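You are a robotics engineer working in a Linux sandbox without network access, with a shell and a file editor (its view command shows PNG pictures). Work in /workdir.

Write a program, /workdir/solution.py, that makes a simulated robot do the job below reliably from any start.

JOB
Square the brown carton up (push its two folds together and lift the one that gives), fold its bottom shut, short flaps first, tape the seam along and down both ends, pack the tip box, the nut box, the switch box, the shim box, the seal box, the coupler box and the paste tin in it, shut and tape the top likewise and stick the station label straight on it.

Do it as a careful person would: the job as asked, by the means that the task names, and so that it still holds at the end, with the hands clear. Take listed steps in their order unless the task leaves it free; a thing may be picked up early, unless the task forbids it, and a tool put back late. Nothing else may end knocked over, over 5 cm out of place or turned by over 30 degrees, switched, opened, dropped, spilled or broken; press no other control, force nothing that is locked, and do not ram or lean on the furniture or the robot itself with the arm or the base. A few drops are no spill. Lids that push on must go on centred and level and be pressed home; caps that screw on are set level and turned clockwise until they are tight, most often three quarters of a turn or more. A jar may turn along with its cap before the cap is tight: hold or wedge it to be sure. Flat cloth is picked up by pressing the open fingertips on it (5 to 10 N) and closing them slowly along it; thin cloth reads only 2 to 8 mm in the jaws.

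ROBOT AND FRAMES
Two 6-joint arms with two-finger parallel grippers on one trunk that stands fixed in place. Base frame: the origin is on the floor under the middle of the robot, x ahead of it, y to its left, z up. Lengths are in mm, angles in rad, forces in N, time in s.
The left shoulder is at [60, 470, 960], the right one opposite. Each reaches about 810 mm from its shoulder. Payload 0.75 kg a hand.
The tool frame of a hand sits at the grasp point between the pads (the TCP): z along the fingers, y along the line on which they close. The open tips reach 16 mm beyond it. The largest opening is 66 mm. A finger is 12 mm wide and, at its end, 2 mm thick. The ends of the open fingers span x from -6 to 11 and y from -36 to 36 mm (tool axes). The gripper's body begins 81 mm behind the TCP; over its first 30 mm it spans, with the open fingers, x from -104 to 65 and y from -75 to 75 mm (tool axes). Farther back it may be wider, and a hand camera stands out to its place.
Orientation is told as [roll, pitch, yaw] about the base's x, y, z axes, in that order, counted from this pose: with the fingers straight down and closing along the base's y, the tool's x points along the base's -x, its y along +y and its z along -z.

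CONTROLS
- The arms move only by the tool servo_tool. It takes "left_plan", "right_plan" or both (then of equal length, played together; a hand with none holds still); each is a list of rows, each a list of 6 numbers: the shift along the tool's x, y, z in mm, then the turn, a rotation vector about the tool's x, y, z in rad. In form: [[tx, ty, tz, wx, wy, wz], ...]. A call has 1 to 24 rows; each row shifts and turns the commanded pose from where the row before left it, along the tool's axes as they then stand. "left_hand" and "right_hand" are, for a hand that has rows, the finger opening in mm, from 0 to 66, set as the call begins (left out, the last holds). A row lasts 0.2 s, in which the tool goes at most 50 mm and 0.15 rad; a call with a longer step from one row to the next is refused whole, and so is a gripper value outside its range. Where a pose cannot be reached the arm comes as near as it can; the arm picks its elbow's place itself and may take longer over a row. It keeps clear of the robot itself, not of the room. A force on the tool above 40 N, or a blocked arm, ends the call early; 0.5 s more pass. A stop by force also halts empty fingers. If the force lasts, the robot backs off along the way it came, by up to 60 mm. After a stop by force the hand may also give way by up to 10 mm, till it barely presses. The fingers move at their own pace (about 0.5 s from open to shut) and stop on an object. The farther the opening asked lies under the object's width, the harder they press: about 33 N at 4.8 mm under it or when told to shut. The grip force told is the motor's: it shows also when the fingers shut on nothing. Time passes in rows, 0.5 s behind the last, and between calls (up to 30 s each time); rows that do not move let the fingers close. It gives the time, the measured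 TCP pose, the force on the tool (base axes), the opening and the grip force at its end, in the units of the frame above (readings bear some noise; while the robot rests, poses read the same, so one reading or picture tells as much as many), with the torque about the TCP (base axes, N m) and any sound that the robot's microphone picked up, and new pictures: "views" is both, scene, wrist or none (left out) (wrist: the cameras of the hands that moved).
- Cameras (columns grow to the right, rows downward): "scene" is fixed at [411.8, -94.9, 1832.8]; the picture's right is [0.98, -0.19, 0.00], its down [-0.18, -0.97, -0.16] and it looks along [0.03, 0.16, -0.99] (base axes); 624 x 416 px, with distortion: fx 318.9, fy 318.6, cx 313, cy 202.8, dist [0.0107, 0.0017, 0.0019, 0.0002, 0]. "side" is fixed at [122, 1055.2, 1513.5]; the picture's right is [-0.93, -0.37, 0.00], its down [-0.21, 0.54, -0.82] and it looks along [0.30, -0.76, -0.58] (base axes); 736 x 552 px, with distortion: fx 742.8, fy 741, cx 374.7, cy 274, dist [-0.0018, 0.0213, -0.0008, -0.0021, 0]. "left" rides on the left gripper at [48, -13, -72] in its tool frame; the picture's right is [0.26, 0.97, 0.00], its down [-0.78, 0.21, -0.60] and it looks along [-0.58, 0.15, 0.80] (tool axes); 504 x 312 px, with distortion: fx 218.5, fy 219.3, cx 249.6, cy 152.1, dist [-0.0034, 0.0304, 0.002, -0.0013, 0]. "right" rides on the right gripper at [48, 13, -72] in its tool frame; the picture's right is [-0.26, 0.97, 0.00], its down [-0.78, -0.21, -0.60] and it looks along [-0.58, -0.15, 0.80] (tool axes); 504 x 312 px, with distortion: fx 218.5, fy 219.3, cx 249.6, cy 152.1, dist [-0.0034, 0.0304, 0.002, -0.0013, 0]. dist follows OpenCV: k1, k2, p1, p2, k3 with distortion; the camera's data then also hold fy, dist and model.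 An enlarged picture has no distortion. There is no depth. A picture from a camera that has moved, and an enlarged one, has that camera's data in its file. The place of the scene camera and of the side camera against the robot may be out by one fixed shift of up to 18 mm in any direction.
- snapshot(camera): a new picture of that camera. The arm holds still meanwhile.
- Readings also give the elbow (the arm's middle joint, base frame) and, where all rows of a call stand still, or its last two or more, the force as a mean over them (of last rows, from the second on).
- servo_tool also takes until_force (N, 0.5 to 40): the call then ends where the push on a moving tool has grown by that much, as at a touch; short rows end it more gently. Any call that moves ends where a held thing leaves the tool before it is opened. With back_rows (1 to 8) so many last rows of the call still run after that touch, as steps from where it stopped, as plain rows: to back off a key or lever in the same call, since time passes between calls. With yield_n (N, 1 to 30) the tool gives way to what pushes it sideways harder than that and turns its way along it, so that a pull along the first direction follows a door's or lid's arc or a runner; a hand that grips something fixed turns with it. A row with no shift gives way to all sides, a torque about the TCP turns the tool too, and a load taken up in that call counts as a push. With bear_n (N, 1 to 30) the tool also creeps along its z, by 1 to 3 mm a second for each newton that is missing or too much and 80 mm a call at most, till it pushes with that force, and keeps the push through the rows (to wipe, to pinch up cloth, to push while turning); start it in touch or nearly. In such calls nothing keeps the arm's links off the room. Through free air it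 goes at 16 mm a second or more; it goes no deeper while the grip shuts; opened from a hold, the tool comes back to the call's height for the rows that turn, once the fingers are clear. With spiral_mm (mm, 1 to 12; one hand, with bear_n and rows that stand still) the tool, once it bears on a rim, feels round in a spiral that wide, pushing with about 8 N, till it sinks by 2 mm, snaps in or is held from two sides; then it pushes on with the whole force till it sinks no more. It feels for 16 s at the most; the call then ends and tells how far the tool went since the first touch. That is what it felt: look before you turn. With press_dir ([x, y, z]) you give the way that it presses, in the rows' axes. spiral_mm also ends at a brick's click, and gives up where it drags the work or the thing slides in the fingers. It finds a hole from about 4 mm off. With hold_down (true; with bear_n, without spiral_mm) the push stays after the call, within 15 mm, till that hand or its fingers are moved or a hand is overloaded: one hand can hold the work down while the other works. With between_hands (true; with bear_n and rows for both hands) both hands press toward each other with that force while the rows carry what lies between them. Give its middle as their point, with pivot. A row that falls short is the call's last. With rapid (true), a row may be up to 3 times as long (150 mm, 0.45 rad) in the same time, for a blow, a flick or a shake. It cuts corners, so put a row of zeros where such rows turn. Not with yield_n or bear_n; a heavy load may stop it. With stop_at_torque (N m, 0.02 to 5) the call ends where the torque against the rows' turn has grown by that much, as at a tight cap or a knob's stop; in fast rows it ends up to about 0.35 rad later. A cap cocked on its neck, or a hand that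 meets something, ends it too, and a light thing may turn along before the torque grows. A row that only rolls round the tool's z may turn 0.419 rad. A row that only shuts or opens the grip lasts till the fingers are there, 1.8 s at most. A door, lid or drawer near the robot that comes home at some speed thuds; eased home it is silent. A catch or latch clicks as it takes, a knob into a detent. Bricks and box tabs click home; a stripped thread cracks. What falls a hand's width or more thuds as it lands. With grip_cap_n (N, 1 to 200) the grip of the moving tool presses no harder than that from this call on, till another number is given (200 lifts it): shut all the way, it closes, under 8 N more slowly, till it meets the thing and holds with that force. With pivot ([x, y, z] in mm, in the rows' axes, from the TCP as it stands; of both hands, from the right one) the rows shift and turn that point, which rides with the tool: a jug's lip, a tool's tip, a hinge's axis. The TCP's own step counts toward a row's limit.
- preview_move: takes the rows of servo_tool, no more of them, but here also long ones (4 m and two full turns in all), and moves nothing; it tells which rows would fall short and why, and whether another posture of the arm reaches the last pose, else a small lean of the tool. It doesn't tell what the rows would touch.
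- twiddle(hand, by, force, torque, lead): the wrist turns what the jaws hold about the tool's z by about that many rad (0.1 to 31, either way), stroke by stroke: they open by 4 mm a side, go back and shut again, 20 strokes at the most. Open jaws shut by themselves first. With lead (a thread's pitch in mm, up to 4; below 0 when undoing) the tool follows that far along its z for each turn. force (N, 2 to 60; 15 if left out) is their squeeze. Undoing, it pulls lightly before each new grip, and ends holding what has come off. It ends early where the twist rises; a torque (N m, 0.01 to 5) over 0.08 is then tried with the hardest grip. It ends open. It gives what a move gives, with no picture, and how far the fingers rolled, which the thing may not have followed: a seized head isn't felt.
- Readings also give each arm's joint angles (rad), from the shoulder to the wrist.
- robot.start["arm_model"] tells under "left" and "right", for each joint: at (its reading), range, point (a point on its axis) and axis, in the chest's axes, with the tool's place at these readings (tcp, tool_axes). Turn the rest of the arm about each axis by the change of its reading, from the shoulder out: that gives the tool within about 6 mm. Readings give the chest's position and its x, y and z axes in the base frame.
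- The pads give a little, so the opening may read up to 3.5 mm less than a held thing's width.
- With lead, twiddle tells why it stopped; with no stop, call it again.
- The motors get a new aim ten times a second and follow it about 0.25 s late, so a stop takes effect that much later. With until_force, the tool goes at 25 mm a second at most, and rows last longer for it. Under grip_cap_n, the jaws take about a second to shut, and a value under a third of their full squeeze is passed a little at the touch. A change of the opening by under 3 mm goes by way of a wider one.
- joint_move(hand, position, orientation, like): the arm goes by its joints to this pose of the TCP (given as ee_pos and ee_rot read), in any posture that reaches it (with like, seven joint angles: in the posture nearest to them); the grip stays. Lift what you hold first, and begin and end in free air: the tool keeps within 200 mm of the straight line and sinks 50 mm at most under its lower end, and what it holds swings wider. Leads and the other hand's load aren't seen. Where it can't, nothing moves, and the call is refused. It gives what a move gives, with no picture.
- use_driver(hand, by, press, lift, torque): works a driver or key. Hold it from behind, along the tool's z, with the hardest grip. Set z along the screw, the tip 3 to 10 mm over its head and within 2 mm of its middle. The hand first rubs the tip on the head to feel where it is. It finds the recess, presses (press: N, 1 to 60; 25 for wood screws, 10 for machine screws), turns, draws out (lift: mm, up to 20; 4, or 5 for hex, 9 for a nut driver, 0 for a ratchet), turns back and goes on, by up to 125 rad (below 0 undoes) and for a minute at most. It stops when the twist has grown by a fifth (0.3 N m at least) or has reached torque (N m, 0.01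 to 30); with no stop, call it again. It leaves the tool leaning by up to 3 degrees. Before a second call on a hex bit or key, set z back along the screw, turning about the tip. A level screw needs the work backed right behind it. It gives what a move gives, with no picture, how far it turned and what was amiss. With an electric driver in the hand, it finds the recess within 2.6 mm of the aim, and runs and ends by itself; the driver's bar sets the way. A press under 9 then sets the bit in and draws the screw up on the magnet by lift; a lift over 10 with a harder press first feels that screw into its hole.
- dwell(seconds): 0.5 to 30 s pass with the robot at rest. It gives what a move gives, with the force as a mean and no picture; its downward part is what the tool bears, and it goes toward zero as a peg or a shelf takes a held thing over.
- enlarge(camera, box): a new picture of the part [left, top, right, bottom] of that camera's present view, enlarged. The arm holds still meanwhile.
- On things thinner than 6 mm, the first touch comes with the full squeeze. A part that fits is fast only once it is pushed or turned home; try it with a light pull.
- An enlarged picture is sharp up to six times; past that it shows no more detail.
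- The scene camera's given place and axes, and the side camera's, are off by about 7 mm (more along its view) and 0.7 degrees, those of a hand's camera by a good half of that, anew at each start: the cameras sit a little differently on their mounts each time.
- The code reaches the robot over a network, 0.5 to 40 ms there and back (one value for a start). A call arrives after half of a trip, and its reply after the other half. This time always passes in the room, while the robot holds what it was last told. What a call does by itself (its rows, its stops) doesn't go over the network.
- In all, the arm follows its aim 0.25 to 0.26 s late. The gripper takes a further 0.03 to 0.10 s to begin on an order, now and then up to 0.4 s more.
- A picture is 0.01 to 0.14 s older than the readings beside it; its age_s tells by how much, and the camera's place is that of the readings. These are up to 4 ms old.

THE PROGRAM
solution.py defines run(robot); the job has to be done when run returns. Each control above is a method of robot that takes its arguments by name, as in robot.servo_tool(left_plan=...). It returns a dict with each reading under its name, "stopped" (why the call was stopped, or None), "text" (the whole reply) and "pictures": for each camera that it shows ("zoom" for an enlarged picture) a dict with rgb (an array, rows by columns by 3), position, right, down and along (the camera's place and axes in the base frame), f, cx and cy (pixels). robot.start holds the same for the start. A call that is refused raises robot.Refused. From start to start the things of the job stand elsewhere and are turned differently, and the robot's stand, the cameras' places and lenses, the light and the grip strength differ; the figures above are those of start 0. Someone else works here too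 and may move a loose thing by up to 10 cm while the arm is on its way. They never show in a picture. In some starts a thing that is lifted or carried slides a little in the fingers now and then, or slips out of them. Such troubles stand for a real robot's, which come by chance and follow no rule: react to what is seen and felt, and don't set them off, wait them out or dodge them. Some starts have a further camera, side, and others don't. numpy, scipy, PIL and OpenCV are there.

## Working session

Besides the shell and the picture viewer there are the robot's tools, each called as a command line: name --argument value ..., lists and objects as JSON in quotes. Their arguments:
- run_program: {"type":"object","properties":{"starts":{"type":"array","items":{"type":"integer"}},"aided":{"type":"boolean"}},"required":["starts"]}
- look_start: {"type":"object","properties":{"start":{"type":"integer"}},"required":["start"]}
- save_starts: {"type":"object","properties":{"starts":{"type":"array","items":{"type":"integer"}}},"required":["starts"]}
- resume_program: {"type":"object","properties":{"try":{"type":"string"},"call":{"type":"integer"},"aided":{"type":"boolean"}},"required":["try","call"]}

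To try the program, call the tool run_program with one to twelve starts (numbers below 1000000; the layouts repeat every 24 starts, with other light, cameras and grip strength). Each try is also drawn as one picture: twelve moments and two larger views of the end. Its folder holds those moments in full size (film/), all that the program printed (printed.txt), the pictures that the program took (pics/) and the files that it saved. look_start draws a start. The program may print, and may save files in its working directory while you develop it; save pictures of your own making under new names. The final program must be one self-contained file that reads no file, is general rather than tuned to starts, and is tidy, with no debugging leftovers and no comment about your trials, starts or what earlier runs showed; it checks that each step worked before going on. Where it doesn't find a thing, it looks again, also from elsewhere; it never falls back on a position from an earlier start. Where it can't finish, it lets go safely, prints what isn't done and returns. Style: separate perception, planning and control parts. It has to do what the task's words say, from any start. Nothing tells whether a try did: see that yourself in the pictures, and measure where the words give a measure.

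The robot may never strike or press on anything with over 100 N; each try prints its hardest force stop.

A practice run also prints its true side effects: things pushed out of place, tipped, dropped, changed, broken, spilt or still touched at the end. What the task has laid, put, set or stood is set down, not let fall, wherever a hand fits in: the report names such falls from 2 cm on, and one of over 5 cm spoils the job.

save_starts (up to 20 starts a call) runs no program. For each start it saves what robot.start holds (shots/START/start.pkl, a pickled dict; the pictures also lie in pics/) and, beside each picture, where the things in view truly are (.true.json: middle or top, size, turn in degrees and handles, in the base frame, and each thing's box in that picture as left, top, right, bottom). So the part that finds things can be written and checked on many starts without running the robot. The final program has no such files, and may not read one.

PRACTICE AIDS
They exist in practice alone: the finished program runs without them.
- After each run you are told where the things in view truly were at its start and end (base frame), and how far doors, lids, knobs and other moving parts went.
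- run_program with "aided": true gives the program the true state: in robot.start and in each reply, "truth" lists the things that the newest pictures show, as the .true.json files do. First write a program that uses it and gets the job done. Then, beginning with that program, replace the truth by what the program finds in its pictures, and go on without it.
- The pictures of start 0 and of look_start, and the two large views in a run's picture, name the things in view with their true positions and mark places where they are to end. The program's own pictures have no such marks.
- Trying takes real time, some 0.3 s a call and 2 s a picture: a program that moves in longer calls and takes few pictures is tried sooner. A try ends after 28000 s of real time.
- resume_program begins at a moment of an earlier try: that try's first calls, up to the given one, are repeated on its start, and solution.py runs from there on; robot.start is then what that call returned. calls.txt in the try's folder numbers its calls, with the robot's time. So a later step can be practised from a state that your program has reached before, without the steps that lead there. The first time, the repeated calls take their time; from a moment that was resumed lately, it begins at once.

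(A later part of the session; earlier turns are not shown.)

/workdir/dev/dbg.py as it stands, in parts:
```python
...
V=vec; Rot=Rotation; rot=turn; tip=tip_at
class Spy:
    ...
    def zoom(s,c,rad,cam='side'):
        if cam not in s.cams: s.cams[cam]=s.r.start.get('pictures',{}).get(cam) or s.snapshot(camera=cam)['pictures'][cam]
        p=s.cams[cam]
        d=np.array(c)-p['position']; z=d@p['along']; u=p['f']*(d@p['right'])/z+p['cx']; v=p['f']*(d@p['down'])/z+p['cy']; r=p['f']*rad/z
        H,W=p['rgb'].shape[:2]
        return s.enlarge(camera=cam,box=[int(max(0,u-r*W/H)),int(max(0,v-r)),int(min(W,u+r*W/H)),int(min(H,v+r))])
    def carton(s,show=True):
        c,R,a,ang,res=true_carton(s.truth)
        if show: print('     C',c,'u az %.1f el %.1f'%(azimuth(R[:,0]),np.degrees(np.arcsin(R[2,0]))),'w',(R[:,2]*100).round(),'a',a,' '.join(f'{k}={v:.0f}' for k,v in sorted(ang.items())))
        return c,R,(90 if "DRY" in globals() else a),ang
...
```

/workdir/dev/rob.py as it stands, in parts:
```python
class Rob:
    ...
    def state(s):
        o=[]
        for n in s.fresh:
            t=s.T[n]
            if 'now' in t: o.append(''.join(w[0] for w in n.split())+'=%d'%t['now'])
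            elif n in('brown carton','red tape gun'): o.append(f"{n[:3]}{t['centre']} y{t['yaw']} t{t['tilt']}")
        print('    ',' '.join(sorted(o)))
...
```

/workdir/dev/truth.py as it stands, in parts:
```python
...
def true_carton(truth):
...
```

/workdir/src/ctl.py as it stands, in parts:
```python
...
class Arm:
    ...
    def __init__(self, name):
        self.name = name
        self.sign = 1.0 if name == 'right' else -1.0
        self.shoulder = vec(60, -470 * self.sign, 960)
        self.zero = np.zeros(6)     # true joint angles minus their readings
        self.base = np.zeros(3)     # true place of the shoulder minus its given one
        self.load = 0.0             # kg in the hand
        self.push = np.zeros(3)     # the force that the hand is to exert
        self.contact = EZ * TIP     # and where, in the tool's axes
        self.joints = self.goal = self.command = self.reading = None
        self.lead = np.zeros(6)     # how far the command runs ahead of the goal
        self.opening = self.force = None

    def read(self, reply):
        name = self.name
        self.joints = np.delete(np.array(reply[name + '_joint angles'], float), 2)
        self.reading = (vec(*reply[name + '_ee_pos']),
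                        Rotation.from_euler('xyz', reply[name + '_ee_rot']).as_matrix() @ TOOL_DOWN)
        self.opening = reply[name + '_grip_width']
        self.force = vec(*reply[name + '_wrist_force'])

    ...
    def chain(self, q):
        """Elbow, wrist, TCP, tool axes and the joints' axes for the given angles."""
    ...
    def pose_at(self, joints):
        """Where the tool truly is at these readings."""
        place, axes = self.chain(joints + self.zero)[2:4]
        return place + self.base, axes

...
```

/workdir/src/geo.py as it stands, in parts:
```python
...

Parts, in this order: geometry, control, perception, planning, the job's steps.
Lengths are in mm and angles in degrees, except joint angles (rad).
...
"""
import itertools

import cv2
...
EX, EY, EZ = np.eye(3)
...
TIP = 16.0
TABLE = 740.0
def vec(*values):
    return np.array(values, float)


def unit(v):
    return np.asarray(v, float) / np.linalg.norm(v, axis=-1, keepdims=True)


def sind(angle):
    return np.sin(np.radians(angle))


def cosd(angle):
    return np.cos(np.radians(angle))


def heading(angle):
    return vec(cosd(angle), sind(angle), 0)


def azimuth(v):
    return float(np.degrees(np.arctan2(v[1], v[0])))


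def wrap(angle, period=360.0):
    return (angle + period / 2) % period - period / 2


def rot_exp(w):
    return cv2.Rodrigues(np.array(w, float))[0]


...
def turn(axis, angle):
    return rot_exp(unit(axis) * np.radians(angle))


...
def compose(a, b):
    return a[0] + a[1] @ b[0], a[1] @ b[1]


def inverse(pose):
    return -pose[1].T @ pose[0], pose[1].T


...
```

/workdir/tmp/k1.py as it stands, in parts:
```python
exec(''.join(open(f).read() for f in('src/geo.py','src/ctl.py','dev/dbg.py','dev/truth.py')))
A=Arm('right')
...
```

View /workdir/tmp/a.png

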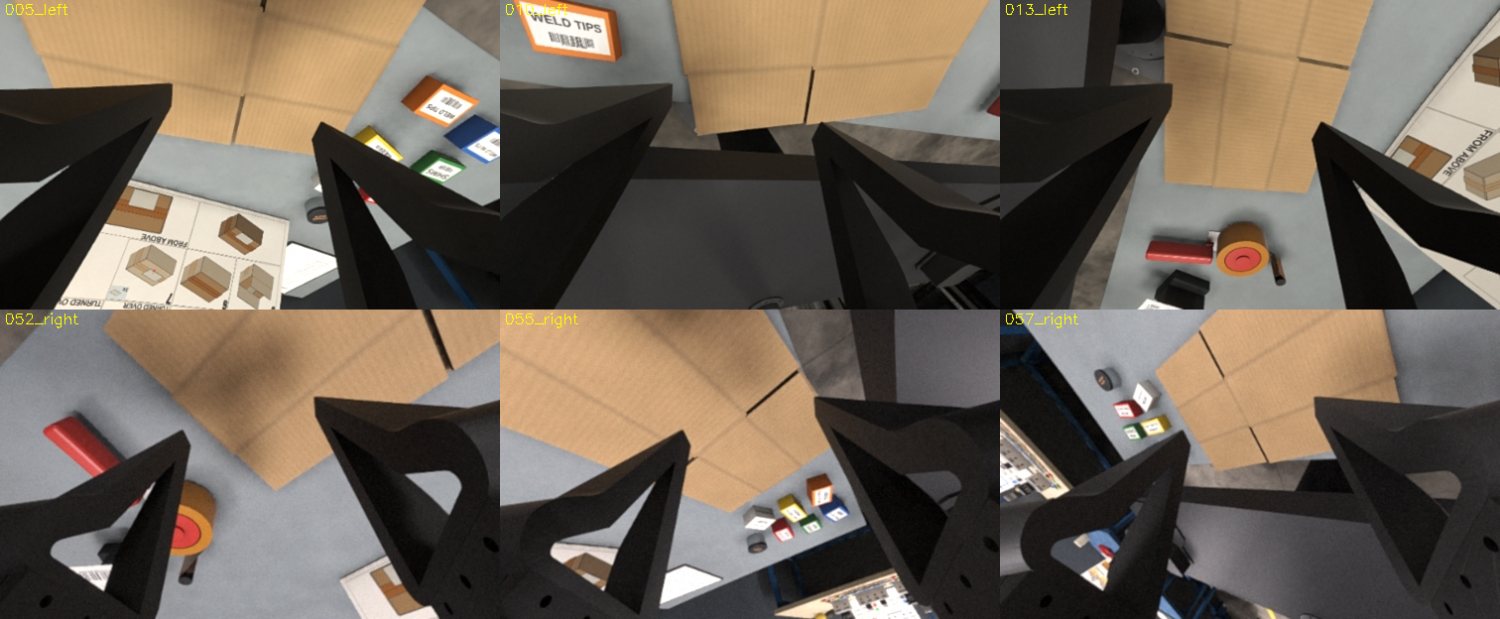

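```bash
cd /workdir && cat > src/things.py <<'E'
# ---------------------------------------------------------------------------
# Models of the things and of the arms
# ---------------------------------------------------------------------------

FAR, HEAD, NEAR, TAIL = range(4)    # the carton's walls; the head is the end on the robot's left

# Points on a thing's edges: the part that each lies on, its place in that part's frame,
# the direction in which the colour ends there (base frame), and that colour's name.
Marks = namedtuple('Marks', 'parts points normals colour')


class Blocks:
    """A set of oriented boxes, each given as (centre, axes, half sizes)."""

    def __init__(self, blocks):
        self.centres, self.axes, self.halves = (np.array(part, float) for part in zip(*blocks))

    def local(self, points):
        return (points - self.centres[:, None]) @ self.axes

    def world(self, parts, points):
        return self.centres[parts] + np.einsum('nij,nj->ni', self.axes[parts], points)

    def distance(self, points):
        over = np.abs(self.local(points)) - self.halves[:, None]
        return (np.linalg.norm(np.maximum(over, 0), axis=2) + np.minimum(over.max(2), 0)).min(0)

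    def entry(self, eye, points):
        """Where each ray first meets a box, counted from the eye (0) to its point (1)."""
        start = self.local(eye[None])
        way = self.local(points) - start + 1e-9
        sides = (-self.halves[:, None] - start) / way, (self.halves[:, None] - start) / way
        near, far = np.minimum(*sides).max(2), np.maximum(*sides).min(2)
        return np.where((near < far) & (far > 0), near, np.inf).min(0)

    def outline(self, eye, colour, spacing=9.0):
        """The edges at which the boxes stand out against what lies behind them."""
        rows = [(part, along, *np.insert(np.delete(half, along) * signs, along, s))
                for part, half in enumerate(self.halves) for along in range(3)
                for signs in itertools.product((-1, 1), repeat=2)
                for s in np.arange(5 - half[along], half[along] - 3, spacing)]
        parts, along = np.array(rows)[:, :2].astype(int).T
        points = np.array(rows)[:, 2:]
        places = self.world(parts, points)
        normals = unit(np.cross(places - eye, self.axes[parts, :, along]))
        ahead, behind = (np.isfinite(self.entry(eye, places + normals * side)) for side in (0.2, -0.2))
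        normals[ahead] *= -1
        keep = ahead != behind
        keep[keep] = np.isinf(self.entry(eye, places[keep] + normals[keep] * 4))
        return Marks(parts[keep], points[keep], normals[keep], colour)


def rectangle(half_x, half_y, z, count=7):
    """Points round a level rectangle and their outward directions."""
    rows = [(vec(*(side * (half_x, half_y) + side[::-1] * (half_x, half_y) * s), z), vec(*side, 0))
            for side in (vec(1, 0), vec(0, 1), vec(-1, 0), vec(0, -1)) for s in np.linspace(-0.8, 0.8, count)]
    return tuple(map(np.array, zip(*rows)))


def circle(centre, radius, count=24):
    normals = np.array([heading(a) for a in np.arange(count) * 360 / count])
    return centre + normals * radius, normals


class Thing:
    """Something on the table. Its state starts with x, y and yaw; its first block carries its marks."""

    height = 0.0

    def __init__(self, name, x, y, yaw=0.0):
        self.name, self.state = name, vec(x, y, yaw)

    @property
    def pose(self):
        return vec(*self.state[:2], TABLE + self.height), turn(EZ, self.state[2])

    def shape(self):
        raise NotImplementedError

    def blocks(self, pose=None):
        place, axes = pose or self.pose
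        return [(place + axes @ centre, axes @ frame, half) for centre, frame, half in self.shape()]

    def mark(self, points, normals, colour):
        """Marks from points and directions in the thing's own frame."""
        centre, frame, _ = self.shape()[0]
        return Marks(np.zeros(len(points), int), (points - centre) @ frame, normals @ self.pose[1].T, colour)


class Good(Thing):
    """A box with a white label on its top, or the round tin."""

    def __init__(self, name, size, colour):
        super().__init__(name, 470, 340)
        self.size, self.colour, self.height = vec(*size), colour, size[2] / 2
        self.round = size[0] == size[1]

    def shape(self):
        return [(np.zeros(3), np.eye(3), self.size / 2)]

    def marks(self, eye):
        x, y, z = self.size / 2
        if self.round:
            return [self.mark(*circle(EZ * z, x), 'dark')]
        if self.colour == 'white':
            return [self.mark(*rectangle(x, y, z), 'white')]
        points, normals = rectangle(x - 5, y - 4.5, z)
        return [self.mark(points, -normals, self.colour)]


GOODS = (('tip box', (62, 42, 32), 'orange'), ('nut box', (62, 45, 36), 'blue'),
         ('switch box', (75, 36, 28), 'yellow'), ('shim box', (60, 45, 22), 'green'),
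         ('coupler box', (70, 40, 30), 'red'), ('seal box', (55, 45, 30), 'white'),
         ('paste tin', (52, 52, 34), 'dark'))


class Gun(Thing):
    """The tape gun. Its frame sits in the roller: x toward the nose, z along the roller."""

    height = 29.0
    ROLLER, ROLL = 12.0, vec(-106, 58.5, 0)

    def __init__(self):
        super().__init__('tape gun', 620, -340)

    def shape(self):
        return [(vec(-234, 32, 0), np.eye(3), vec(62, 11, 14)), (self.ROLL, np.eye(3), vec(50, 50, 27)),
                (vec(-30, 10, 0), turn(EZ, -20), vec(44, 14, 26))]

    def marks(self, eye):
        return [Blocks(self.blocks()[:1]).outline(eye, 'red'), self.mark(*circle(self.ROLL + EZ * 26, 37.5), 'red')]


class Label(Thing):
    """The station label with its feeder. Its x runs from the free end toward the feeder."""

    height = 75.0
    HALF = vec(57, 38, 0.5)

    def __init__(self):
        super().__init__('station label', 480, -450)

    def shape(self):
        return [(np.zeros(3), np.eye(3), self.HALF), (vec(26, 0, -38), np.eye(3), vec(59, 45, 37))]

    def marks(self, eye):
        return [self.mark(*rectangle(*self.HALF[:2], 0, 10), 'white')]


class Board(Thing):
    """The board with the instructions, by the middle of its foot."""

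    def __init__(self):
        super().__init__('board', 750, 30)

    def shape(self):
        lean = turn(EY, 20)
        return [(lean @ vec(20, 0, 150), lean, vec(20, 215, 160))]

    def marks(self, eye):
        foot = np.outer(np.linspace(-200, 200, 24), EY)
        sides = [(vec(0.36 * z, 210 * side, z), EY * side) for side in (-1, 1) for z in range(5, 45, 8)]
        return [self.mark(foot, np.tile(-EX, (24, 1)), 'pale'), self.mark(*map(np.array, zip(*sides)), 'pale')]


class Carton(Thing):
    """The carton. Its frame sits in its middle: x along the long walls, z along the tube.

    Its state is x, y, yaw, the angle between its walls, its roll about x, how far it
    stands off the table, and how far the four upper flaps are folded in.
    """

    LENGTH, WIDTH, THICK, FLAP = 240.0, 170.0, 3.5, 86.0
    HINGE = (50.5, 47.0, 50.5, 47.0)
    SKEW, ROLL, LIFT, FLAPS = 3, 4, 5, slice(6, 10)

    def __init__(self):
        super().__init__('carton', 420, 20, 90)
        self.state = np.append(self.state, [2, 90, 0, 0, 0, 0, 0])
        self.lower = np.zeros(4)

    @property
    def flaps(self):
        return self.state[self.FLAPS]

    @property
    def pose(self):
        axes = turn(EZ, self.state[2]) @ turn(EX, self.state[self.ROLL])
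        return vec(*self.state[:2], self.rest_height(axes) + self.state[self.LIFT]), axes

    def rest_height(self, axes):
        """The height of its middle when it rests on the table with these axes."""
        return TABLE + max(np.abs(axes[2] @ frame) @ half - axes[2] @ centre for centre, frame, half in self.shape())

    def wall(self, side):
        """A wall's middle and axes (along it, outward, along the tube) in the carton's frame."""
        across = heading(180 - self.state[self.SKEW])
        middle, along = ((-across * self.WIDTH / 2, -EX), (EX * self.LENGTH / 2, -across),
                         (across * self.WIDTH / 2, EX), (-EX * self.LENGTH / 2, across))[side]
        axes = np.array([[along[0], -along[1], 0], [along[1], along[0], 0], [0, 0, 1]])
        return middle + axes[:, 1] * self.THICK / 2, axes

    def hinge(self, side, angle, end=1):
        """The middle of a flap's hinge and the flap's axes (along the hinge, outward, toward its free edge)."""
        middle, axes = self.wall(side)
        c, s = cosd(angle), sind(angle)
        return middle + EZ * end * self.HINGE[side], axes @ np.array([[end, 0, 0], [0, c, -s], [0, end * s, end * c]])

    def shape(self):
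        blocks = []
        for side in range(4):
            half = (self.LENGTH, self.WIDTH)[side % 2] / 2
            blocks.append((*self.wall(side), vec(half, self.THICK / 2, self.HINGE[side])))
            for end, angle in ((1, self.flaps[side]), (-1, self.lower[side])):
                place, axes = self.hinge(side, angle, end)
                blocks.append((place + axes[:, 2] * self.FLAP / 2, axes, vec(half - 3, self.THICK / 2, self.FLAP / 2)))
        return blocks

    def marks(self, eye):
        return [Blocks(self.blocks()).outline(eye, 'brown')]

    def flap(self, side, angle=None):
        """The frame of an upper flap in the base frame."""
        return compose(self.pose, self.hinge(side, self.flaps[side] if angle is None else angle))

    def folded(self, *flaps):
        """A copy with the upper flaps at these angles."""
        other = copy.deepcopy(self)
        other.flaps[:] = flaps
        return other

    def rest_at(self, x, y, yaw, roll):
        """Takes note of a new pose; once it is upside down, its ends change names."""
        self.state[[0, 1, 2, self.ROLL, self.LIFT]] = x, y, yaw, roll % 180, 0
        if abs(roll) == 180:
            mirror = [NEAR, HEAD, FAR, TAIL]
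            self.state[self.SKEW] = 180 - self.state[self.SKEW]
            self.flaps[:], self.lower = self.lower[mirror], self.flaps[mirror]


def hand_spheres(sign, opening):
    """Spheres that cover a hand: rows of x, y, z in the tool's frame and the radius, the fingertips first."""
    rows = []
    for depth in (2, 11, 22, 35, 50, 67, 85):
        radius = min(1.0 + 0.18 * depth, 10.5)
        rows += [(x, side * (opening / 2 + 0.085 * depth + radius), TIP - depth, radius)
                 for side in (-1, 1) for x in (radius - 5.5 - 0.34 * depth, 5.5 + 0.22 * depth - radius)]
    rows += [(x, y, -91, 12) for x in (-29, 14) for y in np.linspace(-65, 65, 7)]
    rows += [(x, y, z, 17) for x, z in ((-77, -120), (-99, -109), (-95, -124)) for y in (-12, 12)]
    rows += [(51, 13 * sign, -82, 15), (-10, 0, -118, 31), (-45, 0, -130, 22), (0, 0, -160, 34), (0, 0, -200, 38)]
    return np.array(rows)


FINGERTIPS = 12     # so many of a hand's spheres may touch what it works on


def arm_spheres(arm, joints, opening=None):
    """Centres and radii of the spheres that cover an arm, its hand and what it holds."""
    elbow, wrist, place, axes = arm.chain(joints + arm.zero)[:4]
    hand = np.vstack([hand_spheres(arm.sign, arm.opening if opening is None else opening), arm.cargo])
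    links = np.vstack([np.linspace(wrist, elbow, 8)[1:], np.linspace(elbow, arm.shoulder, 6)[1:-1]])
    return np.vstack([place + hand[:, :3] @ axes.T, links]) + arm.base, np.append(hand[:, 3], [36] * 6 + [48] * 5)


E
cat > src/see.py <<'E'
# ---------------------------------------------------------------------------
# Perception
# ---------------------------------------------------------------------------

# Hues against the table's grey: red minus blue, and green minus the mean of both, over their sum.
HUES = {'brown': (0.18, 0.0), 'orange': (0.33, -0.04), 'yellow': (0.3, 0.08), 'red': (0.33, -0.15),
        'blue': (-0.25, -0.04), 'green': (-0.01, 0.16), 'pale': (0.045, 0.0)}


class Camera:
    """A camera's place on its mount, and what is measured of its errors."""

    def __init__(self, name, data, arm=None):
        self.name, self.arm, self.data = name, arm, data
        axes = Rotation.from_matrix(np.column_stack([data['right'], data['down'], data['along']])).as_matrix()
        self.mount = vec(*data['position']), axes
        if arm:
            self.mount = compose(inverse(arm.pose), self.mount)
        self.error = np.zeros(6)    # shift (mm) and turn (rad) in its own axes
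        self.grey = None            # how it sees the table

    def pose(self, joints=None):
        pose = compose(self.mount, (self.error[:3], rot_exp(self.error[3:])))
        return compose(self.arm.pose_at(self.arm.joints if joints is None else joints), pose) if self.arm else pose


class Picture:
    """A picture, with where it was taken from and where the arms were."""

    def __init__(self, camera, data, arms=()):
        self.camera, self.rgb = camera, np.asarray(data['rgb'], np.float32)
        self.joints = camera.arm and camera.arm.joints
        self.focal, self.centre = vec(data['f'], data.get('fy', data['f'])), vec(data['cx'], data['cy'])
        self.distortion = data.get('dist', np.zeros(5))
        self.spheres = [arm_spheres(arm, arm.joints) for arm in arms]
        self.layers = {}

    @property
    def eye(self):
        return self.camera.pose(self.joints)[0]

    def project(self, points):
        place, axes = self.camera.pose(self.joints)
        local = (points - place) @ axes
        x, y = np.moveaxis(local[..., :2] / np.maximum(local[..., 2:], 1), -1, 0).clip(-2, 2)
        k1, k2, p1, p2, _ = self.distortion
        r2 = x * x + y * y
        gain = 1 + k1 * r2 + k2 * r2 * r2 + 2 * p1 * y + 2 * p2 * x
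        return np.stack([x * gain + p2 * r2, y * gain + p1 * r2], -1) * self.focal + self.centre

    def hidden(self, points, margin=4.0):
        """Which of the points an arm hides."""
        eye = self.eye
        rays, result = points - eye, np.zeros(len(points), bool)
        for centres, radii in self.spheres:
            depth = unit(rays) @ (centres - eye).T
            off = ((centres - eye) ** 2).sum(1) - depth ** 2
            result |= ((off < (radii + margin) ** 2) & (depth > 25 + radii)
                       & (depth < np.linalg.norm(rays, axis=1)[:, None] + radii)).any(1)
        return result

    def layer(self, colour):
        """How much of that colour each pixel has; it drops by about 1 across a clear edge."""
        if colour not in self.layers:
            red, green, blue = np.moveaxis(cv2.GaussianBlur(self.rgb, (0, 0), 0.7) / self.camera.grey, -1, 0)
            if colour == 'white':
                layer = np.log(np.minimum(np.minimum(red, green), blue) + 0.1) / 0.35
            elif colour == 'dark':
                layer = -np.log(np.maximum(np.maximum(red, green), blue) + 0.1) / 0.35
            else:
                hue = (red - blue + 1j * (green - (red + blue) / 2)) / (red + green + blue + 0.15)
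                hue /= complex(*HUES[colour])
                layer = (np.minimum(hue.real, 2.3 - hue.real).clip(0, 1)
                         - 2.5 * np.maximum(np.abs(hue.imag) - 0.015 / np.hypot(*HUES[colour]), 0)).clip(0, 1)
            self.layers[colour] = layer.astype(np.float32)
        return self.layers[colour]

    def sample(self, image, pixels):
        return map_coordinates(image, [pixels[..., 1], pixels[..., 0]], order=1, cval=np.nan)

    def colours(self, points):
        """The colours at those of the points that are in sight."""
        pixels = self.project(points[~self.hidden(points)])
        colours = np.stack([self.sample(self.rgb[..., k], pixels) for k in range(3)], -1)
        return colours[~np.isnan(colours[:, 0])]


def level_grid(centre, half_x, half_y, step):
    x, y = np.meshgrid(*(np.arange(-half, half + step / 2, step) for half in (half_x, half_y)), indexing='ij')
    return centre + np.stack([x, y, 0 * x], -1)


def table_grey(pictures):
    """The colour of the table in these pictures."""
    colours = np.vstack([picture.colours(level_grid(vec(500, 0, TABLE), 170, 540, 15).reshape(-1, 3))
                         for picture in pictures])
    return np.median(colours[(np.ptp(colours, axis=1) < 0.25 * colours.mean(1)) & (colours.mean(1) > 60)], axis=0)


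Edges = namedtuple('Edges', 'parts points pixels across tried')


def find_edges(picture, blocks, marks, reach):
    """Looks across each mark, so many pixels to both sides, for the place where its colour ends."""
    places = blocks.world(marks.parts, marks.points)
    pixels = picture.project(places)
    along = picture.project(places + np.cross(unit(places - picture.eye), marks.normals)) - pixels
    across = unit(along[:, ::-1] * (1, -1) + 1e-9)
    width = int(2 * max(2.5, reach / 4))
    offsets = np.arange(-2 * reach - width, 2 * reach + width + 1) / 2
    profile = picture.sample(picture.layer(marks.colour), pixels[:, None] + across[:, None] * offsets[:, None])
    kernel = np.sign(np.arange(width, -width - 1, -1)) / width
    drops = np.nan_to_num(np.lib.stride_tricks.sliding_window_view(profile, len(kernel), axis=1) @ kernel, nan=-1)
    offsets = offsets[width:-width]
    best = (drops - 0.15 * np.abs(offsets) / reach).argmax(1)
    peak = drops[np.arange(len(best)), best]
    weights = np.maximum(drops - 0.7 * peak[:, None], 0) * (np.abs(offsets - offsets[best, None]) <= width / 3)
    shift = (weights * offsets).sum(1) / (weights.sum(1) + 1e-9)
    tried = ~picture.hidden(places) & (drops[:, len(offsets) // 2] != -1)
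    found = tried & (peak > 0.3)
    return Edges(marks.parts[found], marks.points[found], (pixels + across * shift[:, None])[found], across[found],
                 tried.sum())


def adjust(thing, pictures, unknowns, reaches):
    """Fits the unknowns, pairs of an array and its spreads, so that the thing's marks meet the pictures' edges.

    Gives the share of the marks in sight that then lie on an edge, and their number.
    """
    starts = [values.copy() for values, _ in unknowns]
    free = [np.flatnonzero(spreads) for _, spreads in unknowns]

    def misses(steps):
        for (values, spreads), start, index, part in zip(unknowns, starts, free,
                                                         np.split(steps, np.cumsum([len(i) for i in free]))):
            values[index] = start[index] + part * np.asarray(spreads)[index]
        blocks = Blocks(thing.blocks())
        return np.concatenate([((picture.project(blocks.world(e.parts, e.points)) - e.pixels) * e.across).sum(1)
                               for picture, e in edges])

    steps = np.zeros(sum(map(len, free)))
    for reach in reaches:
        edges = [(picture, find_edges(picture, Blocks(thing.blocks()), marks, reach))
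                 for picture in pictures for marks in thing.marks(picture.eye)]
        miss, scale = misses(steps), max(1.0, reach / 4)
        slopes = np.array([misses(steps + probe) - miss for probe in np.eye(len(steps)) * 0.01]).T / 0.01
        change = np.zeros(len(steps))
        for soft in (3, 2, 1, 1, 1, 1):
            weights = 1 / (scale ** 2 + ((miss + slopes @ change) / soft) ** 2)
            change = -np.linalg.solve(slopes.T * weights @ slopes + np.eye(len(steps)),
                                      slopes.T @ (weights * miss) + steps)
        steps += change
        miss = misses(steps)
    met = (np.abs(miss) < 2).sum()
    return met / max(1, sum(e.tried for _, e in edges)), met


def search(thing, picture, span, yaws, step, taken=()):
    """Moves a thing, by up to span (x, y) and by one of the yaws, to where its marks fit the picture best."""
    eye, start, layouts = picture.eye, thing.state.copy(), []
    for yaw in yaws:
        thing.state[2] = start[2] + yaw
        blocks = Blocks(thing.blocks())
        layouts.append([(marks.colour, blocks.world(*marks[:2]) + marks.normals * step * vec(-1.2, 1.2)[:, None, None])
                        for marks in thing.marks(eye)])
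    centre = vec(*start[:2], layouts[0][0][1][..., 2].mean())
    layouts = [[(colour, np.rint((eye + (p - eye) * (centre[2] - eye[2]) / (p - eye)[..., 2:] - centre)[..., :2]
                                 / step).astype(int)) for colour, p in layout] for layout in layouts]
    pad, half = max(np.abs(cells).max() for layout in layouts for _, cells in layout), (vec(*span) // step).astype(int)
    pixels = picture.project(level_grid(centre, *(half + pad) * step, step))
    views = {colour: picture.sample(picture.layer(colour), pixels) for colour, _ in layouts[0]}
    scores = np.zeros((len(yaws), *(2 * half + 1)), np.float32)
    for score, layout in zip(scores, layouts):
        pairs = [(colour, pair + pad) for colour, cells in layout for pair in cells.swapaxes(0, 1)]
        pairs = pairs[::len(pairs) // 80 + 1]
        for colour, pair in pairs:
            inner, outer = (views[colour][i:i + score.shape[0], j:j + score.shape[1]] for i, j in pair)
            score += np.nan_to_num(inner - outer).clip(-0.3, 1) / len(pairs)
    places = level_grid(centre, *half * step, step)[..., :2]
    for other in taken:
        scores[:, np.linalg.norm(places - other.state[:2], axis=2) < 35] = -1
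    turned, i, j = np.unravel_index(scores.argmax(), scores.shape)
    thing.state[:3] = *places[i, j], start[2] + yaws[turned]
    return scores.max()


def table_edge(picture):
    """The x of the table's near edge."""
    grid = level_grid(vec(300, 0, TABLE), 130, 480, 2)[:, ::6]
    light = picture.sample(picture.layer('white'), picture.project(grid))
    return grid[2 + np.nan_to_num(light[4:] - light[:-4]).clip(-1, 1).mean(1).argmax(), 0, 0]


E
python3 - <<'E'
import re
s=open('src/geo.py').read()
s=s.replace("import itertools\n","import copy\nimport itertools\nfrom collections import namedtuple\n").replace("geometry, control, perception","geometry, control, models, perception")
open('src/geo.py','w').write(s)
s=open('src/ctl.py').read()
s=s.replace("        self.push = np.zeros(3) ","        self.cargo = np.zeros((0, 4))   # spheres round what it holds, in the tool's frame\n        self.push = np.zeros(3) ")
open('src/ctl.py','w').write(s)
E
cat > dev/off.py <<'E'
# offline helpers
import json,glob,time,sys,os
exec(''.join(open(f).read() for f in('src/geo.py','src/ctl.py','src/things.py','src/see.py','src/plan.py','src/job.py','dev/dbg.py','dev/truth.py') if os.path.exists(f)))
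def load(f):
    p=json.load(open(f+'.json')); p['rgb']=cv2.imread(f+'.png')[:,:,::-1].copy(); return p
def draw(pic,things,im=None,s=1):
    im=cv2.resize(pic.rgb[...,::-1].astype('u1'),None,fx=s,fy=s) if im is None else im
    for t in things:
        B=Blocks(t.blocks())
        for m in t.marks(pic.eye):
            X=B.world(*m[:2])
            for p,h in zip(pic.project(X),pic.hidden(X)): cv2.circle(im,tuple(np.rint((p+.5)*s-.5).astype(int).tolist()),1 if s>1 else 0,(255,0,255) if h else (0,255,0) if m.colour!='shade' else (255,255,0),-1)
    return im
def mont(ims,cols=3,W=1500):
    h=max(i.shape[0] for i in ims); w=max(i.shape[1] for i in ims); M=np.zeros((-(-len(ims)//cols)*h,cols*w,3),'u1')
    for k,i in enumerate(ims): M[k//cols*h:k//cols*h+i.shape[0],k%cols*w:k%cols*w+i.shape[1]]=i
    if M.shape[1]>W: M=cv2.resize(M,None,fx=W/M.shape[1],fy=W/M.shape[1],interpolation=cv2.INTER_AREA)
    cv2.imwrite('tmp/a.png',M)
E
cat > tmp/t1.py <<'E'
exec(open('dev/off.py').read())
ims=[]
for i in range(12):
    R=f'runs/043_start{i}/'; T=pickle.load(open(R+'things.pkl','rb')); cam=Camera('scene',load(R+'pics/005_scene'))
    P={k:Picture(cam,load(R+f'pics/00{k}_zoom')) for k in (6,7,8,9)}; cam.grey=table_grey([P[6]]); t0=time.time()
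    c=Carton(); sc=search(c,P[6],(120,120),range(-45,46,3),5); 
    k=true_carton(list(T.values())); c.state[:3]=*k[0][:2],azimuth(k[1][:,0])
    q=adjust(c,[P[8]],[(cam.error,[7,7,12,.012,.012,.012])],(30,15,6,3)); out=f'{i} edge {table_edge(P[6]):.0f} C {sc:.2f} {q[0]:.2f}'
    th=[c]
    for t,p,span,yaws,step in [(Good(*g),7,(210,180),np.arange(0,180,7.5),2) for g in GOODS]+[(Gun(),6,(200,130),range(-45,46,3),4),(Label(),9,(220,120),range(-60,61,5),3),(Board(),6,(160,150),range(-30,31,2),4)]:
        sc=search(t,P[p],span,yaws,step,[x for x in th if isinstance(x,Good)]); q=adjust(t,[P[p]],[(t.state,(5,5,8))],(5,3)); th.append(t)
        tr=T.get(t.name) or T.get('red '+t.name); e=''
        if tr:
            ctr=compose(t.pose,(V(-142.2,50.3,0)*isinstance(t,Gun),np.eye(3)))[0]; e='(%.0f,%.0f,%.0f)'%(*(ctr-tr['centre'])[:2],wrap(t.state[2]-tr['yaw'],90)*(t.name!='paste tin'))
        out+=f' |{t.name[:3]} {sc:.2f} {q[0]:.1f}{e}'
    print(out,'%.0fs'%(time.time()-t0)); ims.append(draw(P[6],th,s=2))
mont(ims[:6],2)
E
python3 tmp/t1.py
```

```text
0 edge 174 C 0.66 1.00 |tip 0.60 1.0(0,-2,3) |nut 0.64 0.9(1,-3,4) |swi 0.70 1.0(1,-2,0) |shi 0.66 0.9(0,-2,4) |cou 0.78 1.0(-0,-2,0) |sea 1.00 1.0(-1,-2,0) |pas 0.94 1.0(-2,-3,-0) |tap 0.66 1.0 |sta 1.00 1.0(1,3,-0) |boa 0.58 1.0 3s
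1 edge 226 C 0.83 1.00 |tip 0.63 0.9(-0,-1,2) |nut 0.67 0.7(0,-2,4) |swi 0.74 1.0(-0,-1,1) |shi 0.76 0.8(-0,-2,3) |cou 0.70 1.0(-1,-1,2) |sea 1.00 1.0(-1,-1,-0) |pas 0.98 1.0(-3,-2,-0) |tap 0.70 0.9(2,3,0) |sta 1.00 1.0(1,-0,1) |boa 0.87 1.0 3s
2 edge 228 C 0.78 0.98 |tip 0.65 1.0(1,-1,1) |nut 0.62 0.8(0,0,1) |swi 0.72 1.0(-0,-1,-0) |shi 0.65 0.8(0,-3,0) |cou 0.77 1.0(0,-2,1) |sea 0.98 1.0(0,-1,0) |pas 0.75 1.0(-2,-1,-0) |tap 0.72 1.0 |sta 0.98 1.0(-0,2,-0) |boa 0.77 1.0 3s
3 edge 326 C 0.69 1.00 |tip 0.63 1.0(0,-1,3) |nut 0.64 0.9(-0,-2,2) |swi 0.63 1.0(-1,-1,1) |shi 0.73 0.8(-1,1,3) |cou 0.75 1.0(-1,0,2) |sea 1.00 1.0(-1,-0,1) |pas 0.94 1.0(-2,-1,0) |tap 0.81 0.9 |sta 1.00 1.0(3,3,0) |boa 0.85 1.0 3s
4 edge 176 C 0.68 0.94 |tip 0.59 1.0(1,-2,1) |nut 0.63 1.0(1,-3,1) |swi 0.64 1.0(-0,-1,1) |shi 0.66 0.9(0,-2,2) |cou 0.78 1.0(-0,-2,1) |sea 0.99 1.0(-1,-1,0) |pas 0.53 0.9(-3,-0,0) |tap 0.71 1.0 |sta 1.00 1.0(4,3,1) |boa 0.57 1.0 3s
5 edge 228 C 0.82 0.97 |tip 0.64 1.0(0,-1,1) |nut 0.71 1.0(0,-2,1) |swi 0.70 1.0(0,-1,0) |shi 0.74 0.8(-0,-2,4) |cou 0.74 1.0(-0,-2,1) |sea 1.00 1.0(-0,-1,-0) |pas 0.93 1.0(-3,-3,0) |tap 0.76 0.9 |sta 1.00 1.0(2,1,0) |boa 0.74 1.0 2s
6 edge 230 C 0.82 1.00 |tip 0.56 1.0(0,-1,2) |nut 0.63 0.8(-1,-2,0) |swi 0.65 1.0(-0,-1,0) |shi 0.67 0.8(-1,-2,1) |cou 0.75 1.0(-1,-1,1) |sea 1.00 1.0(-1,-0,0) |pas 0.90 1.0(-3,-3,-0) |tap 0.71 1.0(2,3,1) |sta 1.00 1.0(2,1,0) |boa 0.80 1.0 3s
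7 edge 230 C 0.72 0.97 |tip 0.62 1.0(3,-1,1) |nut 0.64 1.0(3,-3,2) |swi 0.69 1.0(1,-2,0) |shi 0.68 1.0(3,-3,2) |cou 0.77 1.0(2,-3,1) |sea 1.00 1.0(1,-2,-0) |pas 0.85 1.0(-2,-4,-0) |tap 0.64 0.9(0,3,1) |sta 1.00 1.0(-2,1,-0) |boa 0.66 1.0 2s
8 edge 228 C 0.78 0.96 |tip 0.61 0.9(1,-2,3) |nut 0.67 0.8(1,-1,4) |swi 0.63 1.0(1,-1,1) |shi 0.74 0.8(1,-2,3) |cou 0.78 1.0(-0,-1,1) |sea 1.00 1.0(-0,-1,-1) |pas 0.92 1.0(-1,-3,-0) |tap 0.75 0.9(0,3,0) |sta 1.00 1.0(-1,3,-0) |boa 0.70 1.0 2s
9 edge 228 C 0.81 1.00 |tip 0.67 1.0(-0,-2,0) |nut 0.68 1.0(-0,-2,2) |swi 0.68 1.0(-0,-1,0) |shi 0.66 1.0(-0,-1,2) |cou 0.81 1.0(-1,-1,1) |sea 1.00 1.0(-1,-1,0) |pas 0.92 1.0(-2,-2,0) |tap 0.67 1.0 |sta 1.00 1.0(0,2,0) |boa 0.72 1.0 2s
10 edge 228 C 0.82 1.00 |tip 0.63 1.0(1,-1,2) |nut 0.74 1.0(-0,-1,2) |swi 0.73 1.0(-0,-0,0) |shi 0.73 0.8(0,-2,3) |cou 0.83 1.0(-1,-1,1) |sea 1.00 1.0(-0,-1,-0) |pas 0.85 1.0(-2,-2,0) |tap 0.73 1.0(2,3,1) |sta 1.00 1.0(1,2,0) |boa 0.66 1.0 2s
11 edge 328 C 0.70 0.93 |tip 0.62 1.0(2,-2,2) |nut 0.63 0.9(2,-2,2) |swi 0.60 1.0(0,-2,1) |shi 0.67 0.8(1,-3,2) |cou 0.66 1.0(1,-2,2) |sea 1.00 1.0(-0,-2,-0) |pas 0.97 1.0(-2,-3,0) |tap 0.67 0.9 |sta 0.99 1.0(-1,2,0) |boa 0.69 1.0 2s
```

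```bash
cd /workdir && cat > tmp/t2.py <<'E'
exec(open('dev/off.py').read())
A={}
for i in range(12):
    R=f'runs/043_start{i}/'; T=pickle.load(open(R+'things.pkl','rb')); cam=Camera('scene',load(R+'pics/005_scene'))
    P={k:Picture(cam,load(R+f'pics/00{k}_zoom')) for k in (6,7,8,9)}; cam.grey=table_grey([P[6]])
    c=Carton(); k=true_carton(list(T.values())); c.state[:3]=*k[0][:2],azimuth(k[1][:,0])
    adjust(c,[P[8]],[(cam.error,[7,7,12,.012,.012,.012])],(30,15,6,3))
    for g in GOODS:
        t=Good(*g); tr=T[t.name]; t.state[:]=*tr['centre'][:2],tr['yaw']
        adjust(t,[P[7]],[(t.state,(5,5,0))],(5,3))
        G=level_grid(V(0,0,t.size[2]/2),45,35,0.25)@t.pose[1].T+t.pose[0]; uv=P[7].project(G).astype('f4')
        A.setdefault(g,[]).append(cv2.remap(P[7].rgb,uv[...,0],uv[...,1],cv2.INTER_LINEAR))
ims=[]
for g,v in A.items():
    im=np.mean(v,0)[...,::-1].astype('u1').copy(); t=Good(*g)
    for p in t.marks(V(0,0,2000))[0].points: cv2.circle(im,(int(p[1]*4+140),int(p[0]*4+180)),1,(0,255,0),-1)
    ims.append(im)
mont(ims,4,1100)
E
python3 tmp/t2.py
```

```text
(no output)
```

View /workdir/tmp/a.png

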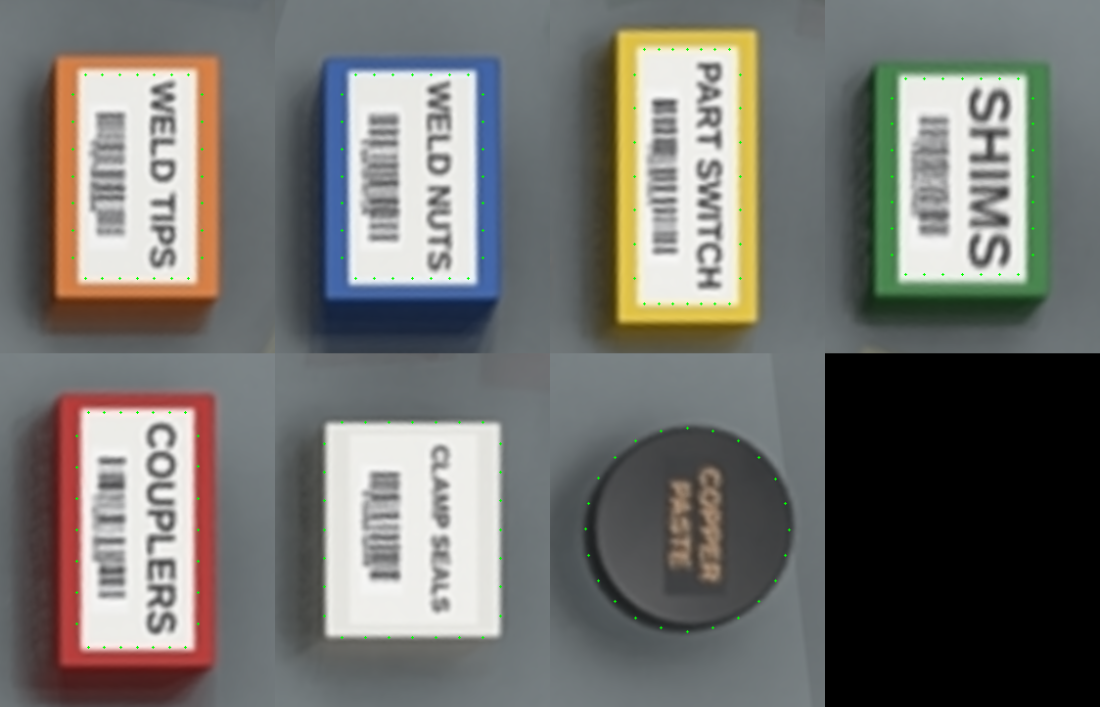

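```bash
cd /workdir && python3 - <<'E'
s=open('src/things.py').read()
s=s.replace("""            return [self.mark(*circle(EZ * z, x), 'dark')]
""","""            points, normals = circle(EZ * z, x)
            points[normals @ self.pose[1].T @ (eye - self.pose[0]) > 0, 2] -= self.LID
            return [self.mark(points, normals, 'dark')]
""").replace("rectangle(x - 5, y - 4.5, z)","rectangle(0.9 * x, 0.76 * y, z)").replace('''or the round tin."""
''','''or the round tin."""

    LID = 8.0
''')
open('src/things.py','w').write(s)
s=open('src/see.py').read()
s=s.replace("""    light = picture.sample(picture.layer('white'), picture.project(grid))
    return grid[2 + np.nan_to_num(light[4:] - light[:-4]).clip(-1, 1).mean(1).argmax(), 0, 0]""","""    light = picture.sample(picture.layer('white'), picture.project(grid)).clip(-1.2, 0)
    return grid[2 + np.nan_to_num(light[4:] - light[:-4]).mean(1).argmax(), 0, 0]""")
open('src/see.py','w').write(s)
E
cat > tmp/t2.py <<'E'
exec(open('dev/off.py').read())
A=[];RES={}
for i in range(12):
    R=f'runs/043_start{i}/'; T=pickle.load(open(R+'things.pkl','rb')); cam=Camera('scene',load(R+'pics/005_scene'))
    P={k:Picture(cam,load(R+f'pics/00{k}_zoom')) for k in (6,7,8,9)}; cam.grey=table_grey([P[6]]); print(table_edge(P[6]),end=' ')
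    c=Carton(); k=true_carton(list(T.values())); c.state[:3]=*k[0][:2],azimuth(k[1][:,0])
    adjust(c,[P[8]],[(cam.error,[7,7,12,.012,.012,.012])],(30,15,6,3)); X=[];U=[]
    for t in [Good(*g) for g in GOODS]+[Label()]:
        tr=T[t.name]; L=isinstance(t,Label); t.state[:]=*tr['centre'][:2],tr['yaw']+90*L; X+=[t.pose[0]]*(1+3*L)
        adjust(t,[P[7+2*L]],[(t.state,(5,5,3))],(5,3)); U+=[P[6].project(t.pose[0])]*(1+3*L); print('%.0f'%(t.state[2]-tr['yaw']-90*L),end=' ')
    def f(e): cam.error[:]=e; return np.r_[(P[6].project(np.array(X))-U).ravel()*5,e/[7,7,12,.012,.012,.012]]
    cam.error[:]=least_squares(f,cam.error.copy(),x_scale=[7,7,12,.012,.012,.012]).x; print(cam.error*[1,1,1,57,57,57])
    adjust(c,[P[8]],[(c.state,[5,5,3]+[0]*7)],(5,3))
    G=level_grid(V(0,0,0),150,220,0.4)@turn(EZ,c.state[2]-90).T+V(*c.state[:2],750); uv=P[8].project(G).astype('f4'); A.append(cv2.remap(P[8].rgb,uv[...,0],uv[...,1],cv2.INTER_LINEAR))
    B=Blocks(c.blocks()); e=find_edges(P[8],B,c.marks(P[8].eye)[0],4); W=B.world(e.parts,e.points); d=((e.pixels-P[8].project(W))*e.across).sum(1)*1100/P[8].focal[0]
    for w,x in zip((W-c.pose[0])@c.pose[1],d): RES.setdefault((int(np.sign(w[0]))*(1+(abs(w[0])>198)),int(np.sign(w[2])*(abs(w[2])>52))),[]).append(x)
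for k in sorted(RES): print(k,len(RES[k]),'%.1f %.1f'%(np.median(RES[k]),np.std(RES[k])))
print(c.pose[0],k[0],k[2])
mont([np.mean(A,0)[::-1,::-1,::-1].astype('u1')],1)
E
python3 tmp/t2.py
```

```text
330.0 0 0 -0 0 0 0 0 -0 [-4.8  4.2 -3.2  0.9  0.1  0.3]
236.0 -0 0 -0 -0 -0 -0 -0 1 [ 5.3  5.3  3.3 -0.1  0.3  0.6]
238.0 -0 0 -0 -0 -0 0 0 -0 [ 7.   2.7 11.8 -0.3  0.6 -0. ]
326.0 0 -0 0 1 -0 1 0 0 [-9.7 -2.8 15.2  0.2 -0.5  0.7]
326.0 -0 -0 0 0 0 0 -0 1 [-5.7  0.2 -1.6  0.3  0.3  0.2]
236.0 -0 0 -0 -0 -0 -0 -0 0 [ 8.8  8.2  3.7  0.1  0.4 -0.1]
240.0 0 0 -0 -0 -1 0 0 0 [ 3.5 10.4  8.9 -0.1 -0.2 -0. ]
224.0 -0 -1 -0 -1 -0 -0 -0 -0 [ 6.  -7.2  2.4 -0.  -0.3  0.3]
234.0 0 0 -0 0 -1 -0 -0 -0 [-6.9 -0.1  5.6 -0.2  0.2  0.3]
240.0 -0 0 -0 -0 0 0 0 0 [-0.5  1.4  3.8 -0.3 -0.5 -0.7]
240.0 -0 -0 -0 -0 -0 -0 0 0 [  3.5   5.2 -15.4  -0.1  -0.2  -0.3]
328.0 -0 -0 -0 0 -0 -0 0 0 [-1.6 -4.3 -1.1 -0.  -0.2 -0.3]
(np.int64(-2), -1) 117 0.4 0.7
(np.int64(-2), 0) 132 1.1 0.3
(np.int64(-2), 1) 117 0.3 0.3
(np.int64(-1), -1) 348 0.7 0.6
(np.int64(-1), 1) 264 0.8 0.7
(np.int64(1), -1) 293 0.0 1.1
(np.int64(1), 1) 284 0.2 0.6
(np.int64(2), -1) 126 0.3 1.1
(np.int64(2), 0) 166 0.9 0.3
(np.int64(2), 1) 127 0.4 0.4Traceback (most recent call last):
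  File "/workdir/tmp/t2.py", line 18, in <module>
    print(c.pose[0],k[0],k[2])
                         ~^^^
IndexError: tuple index out of range
```

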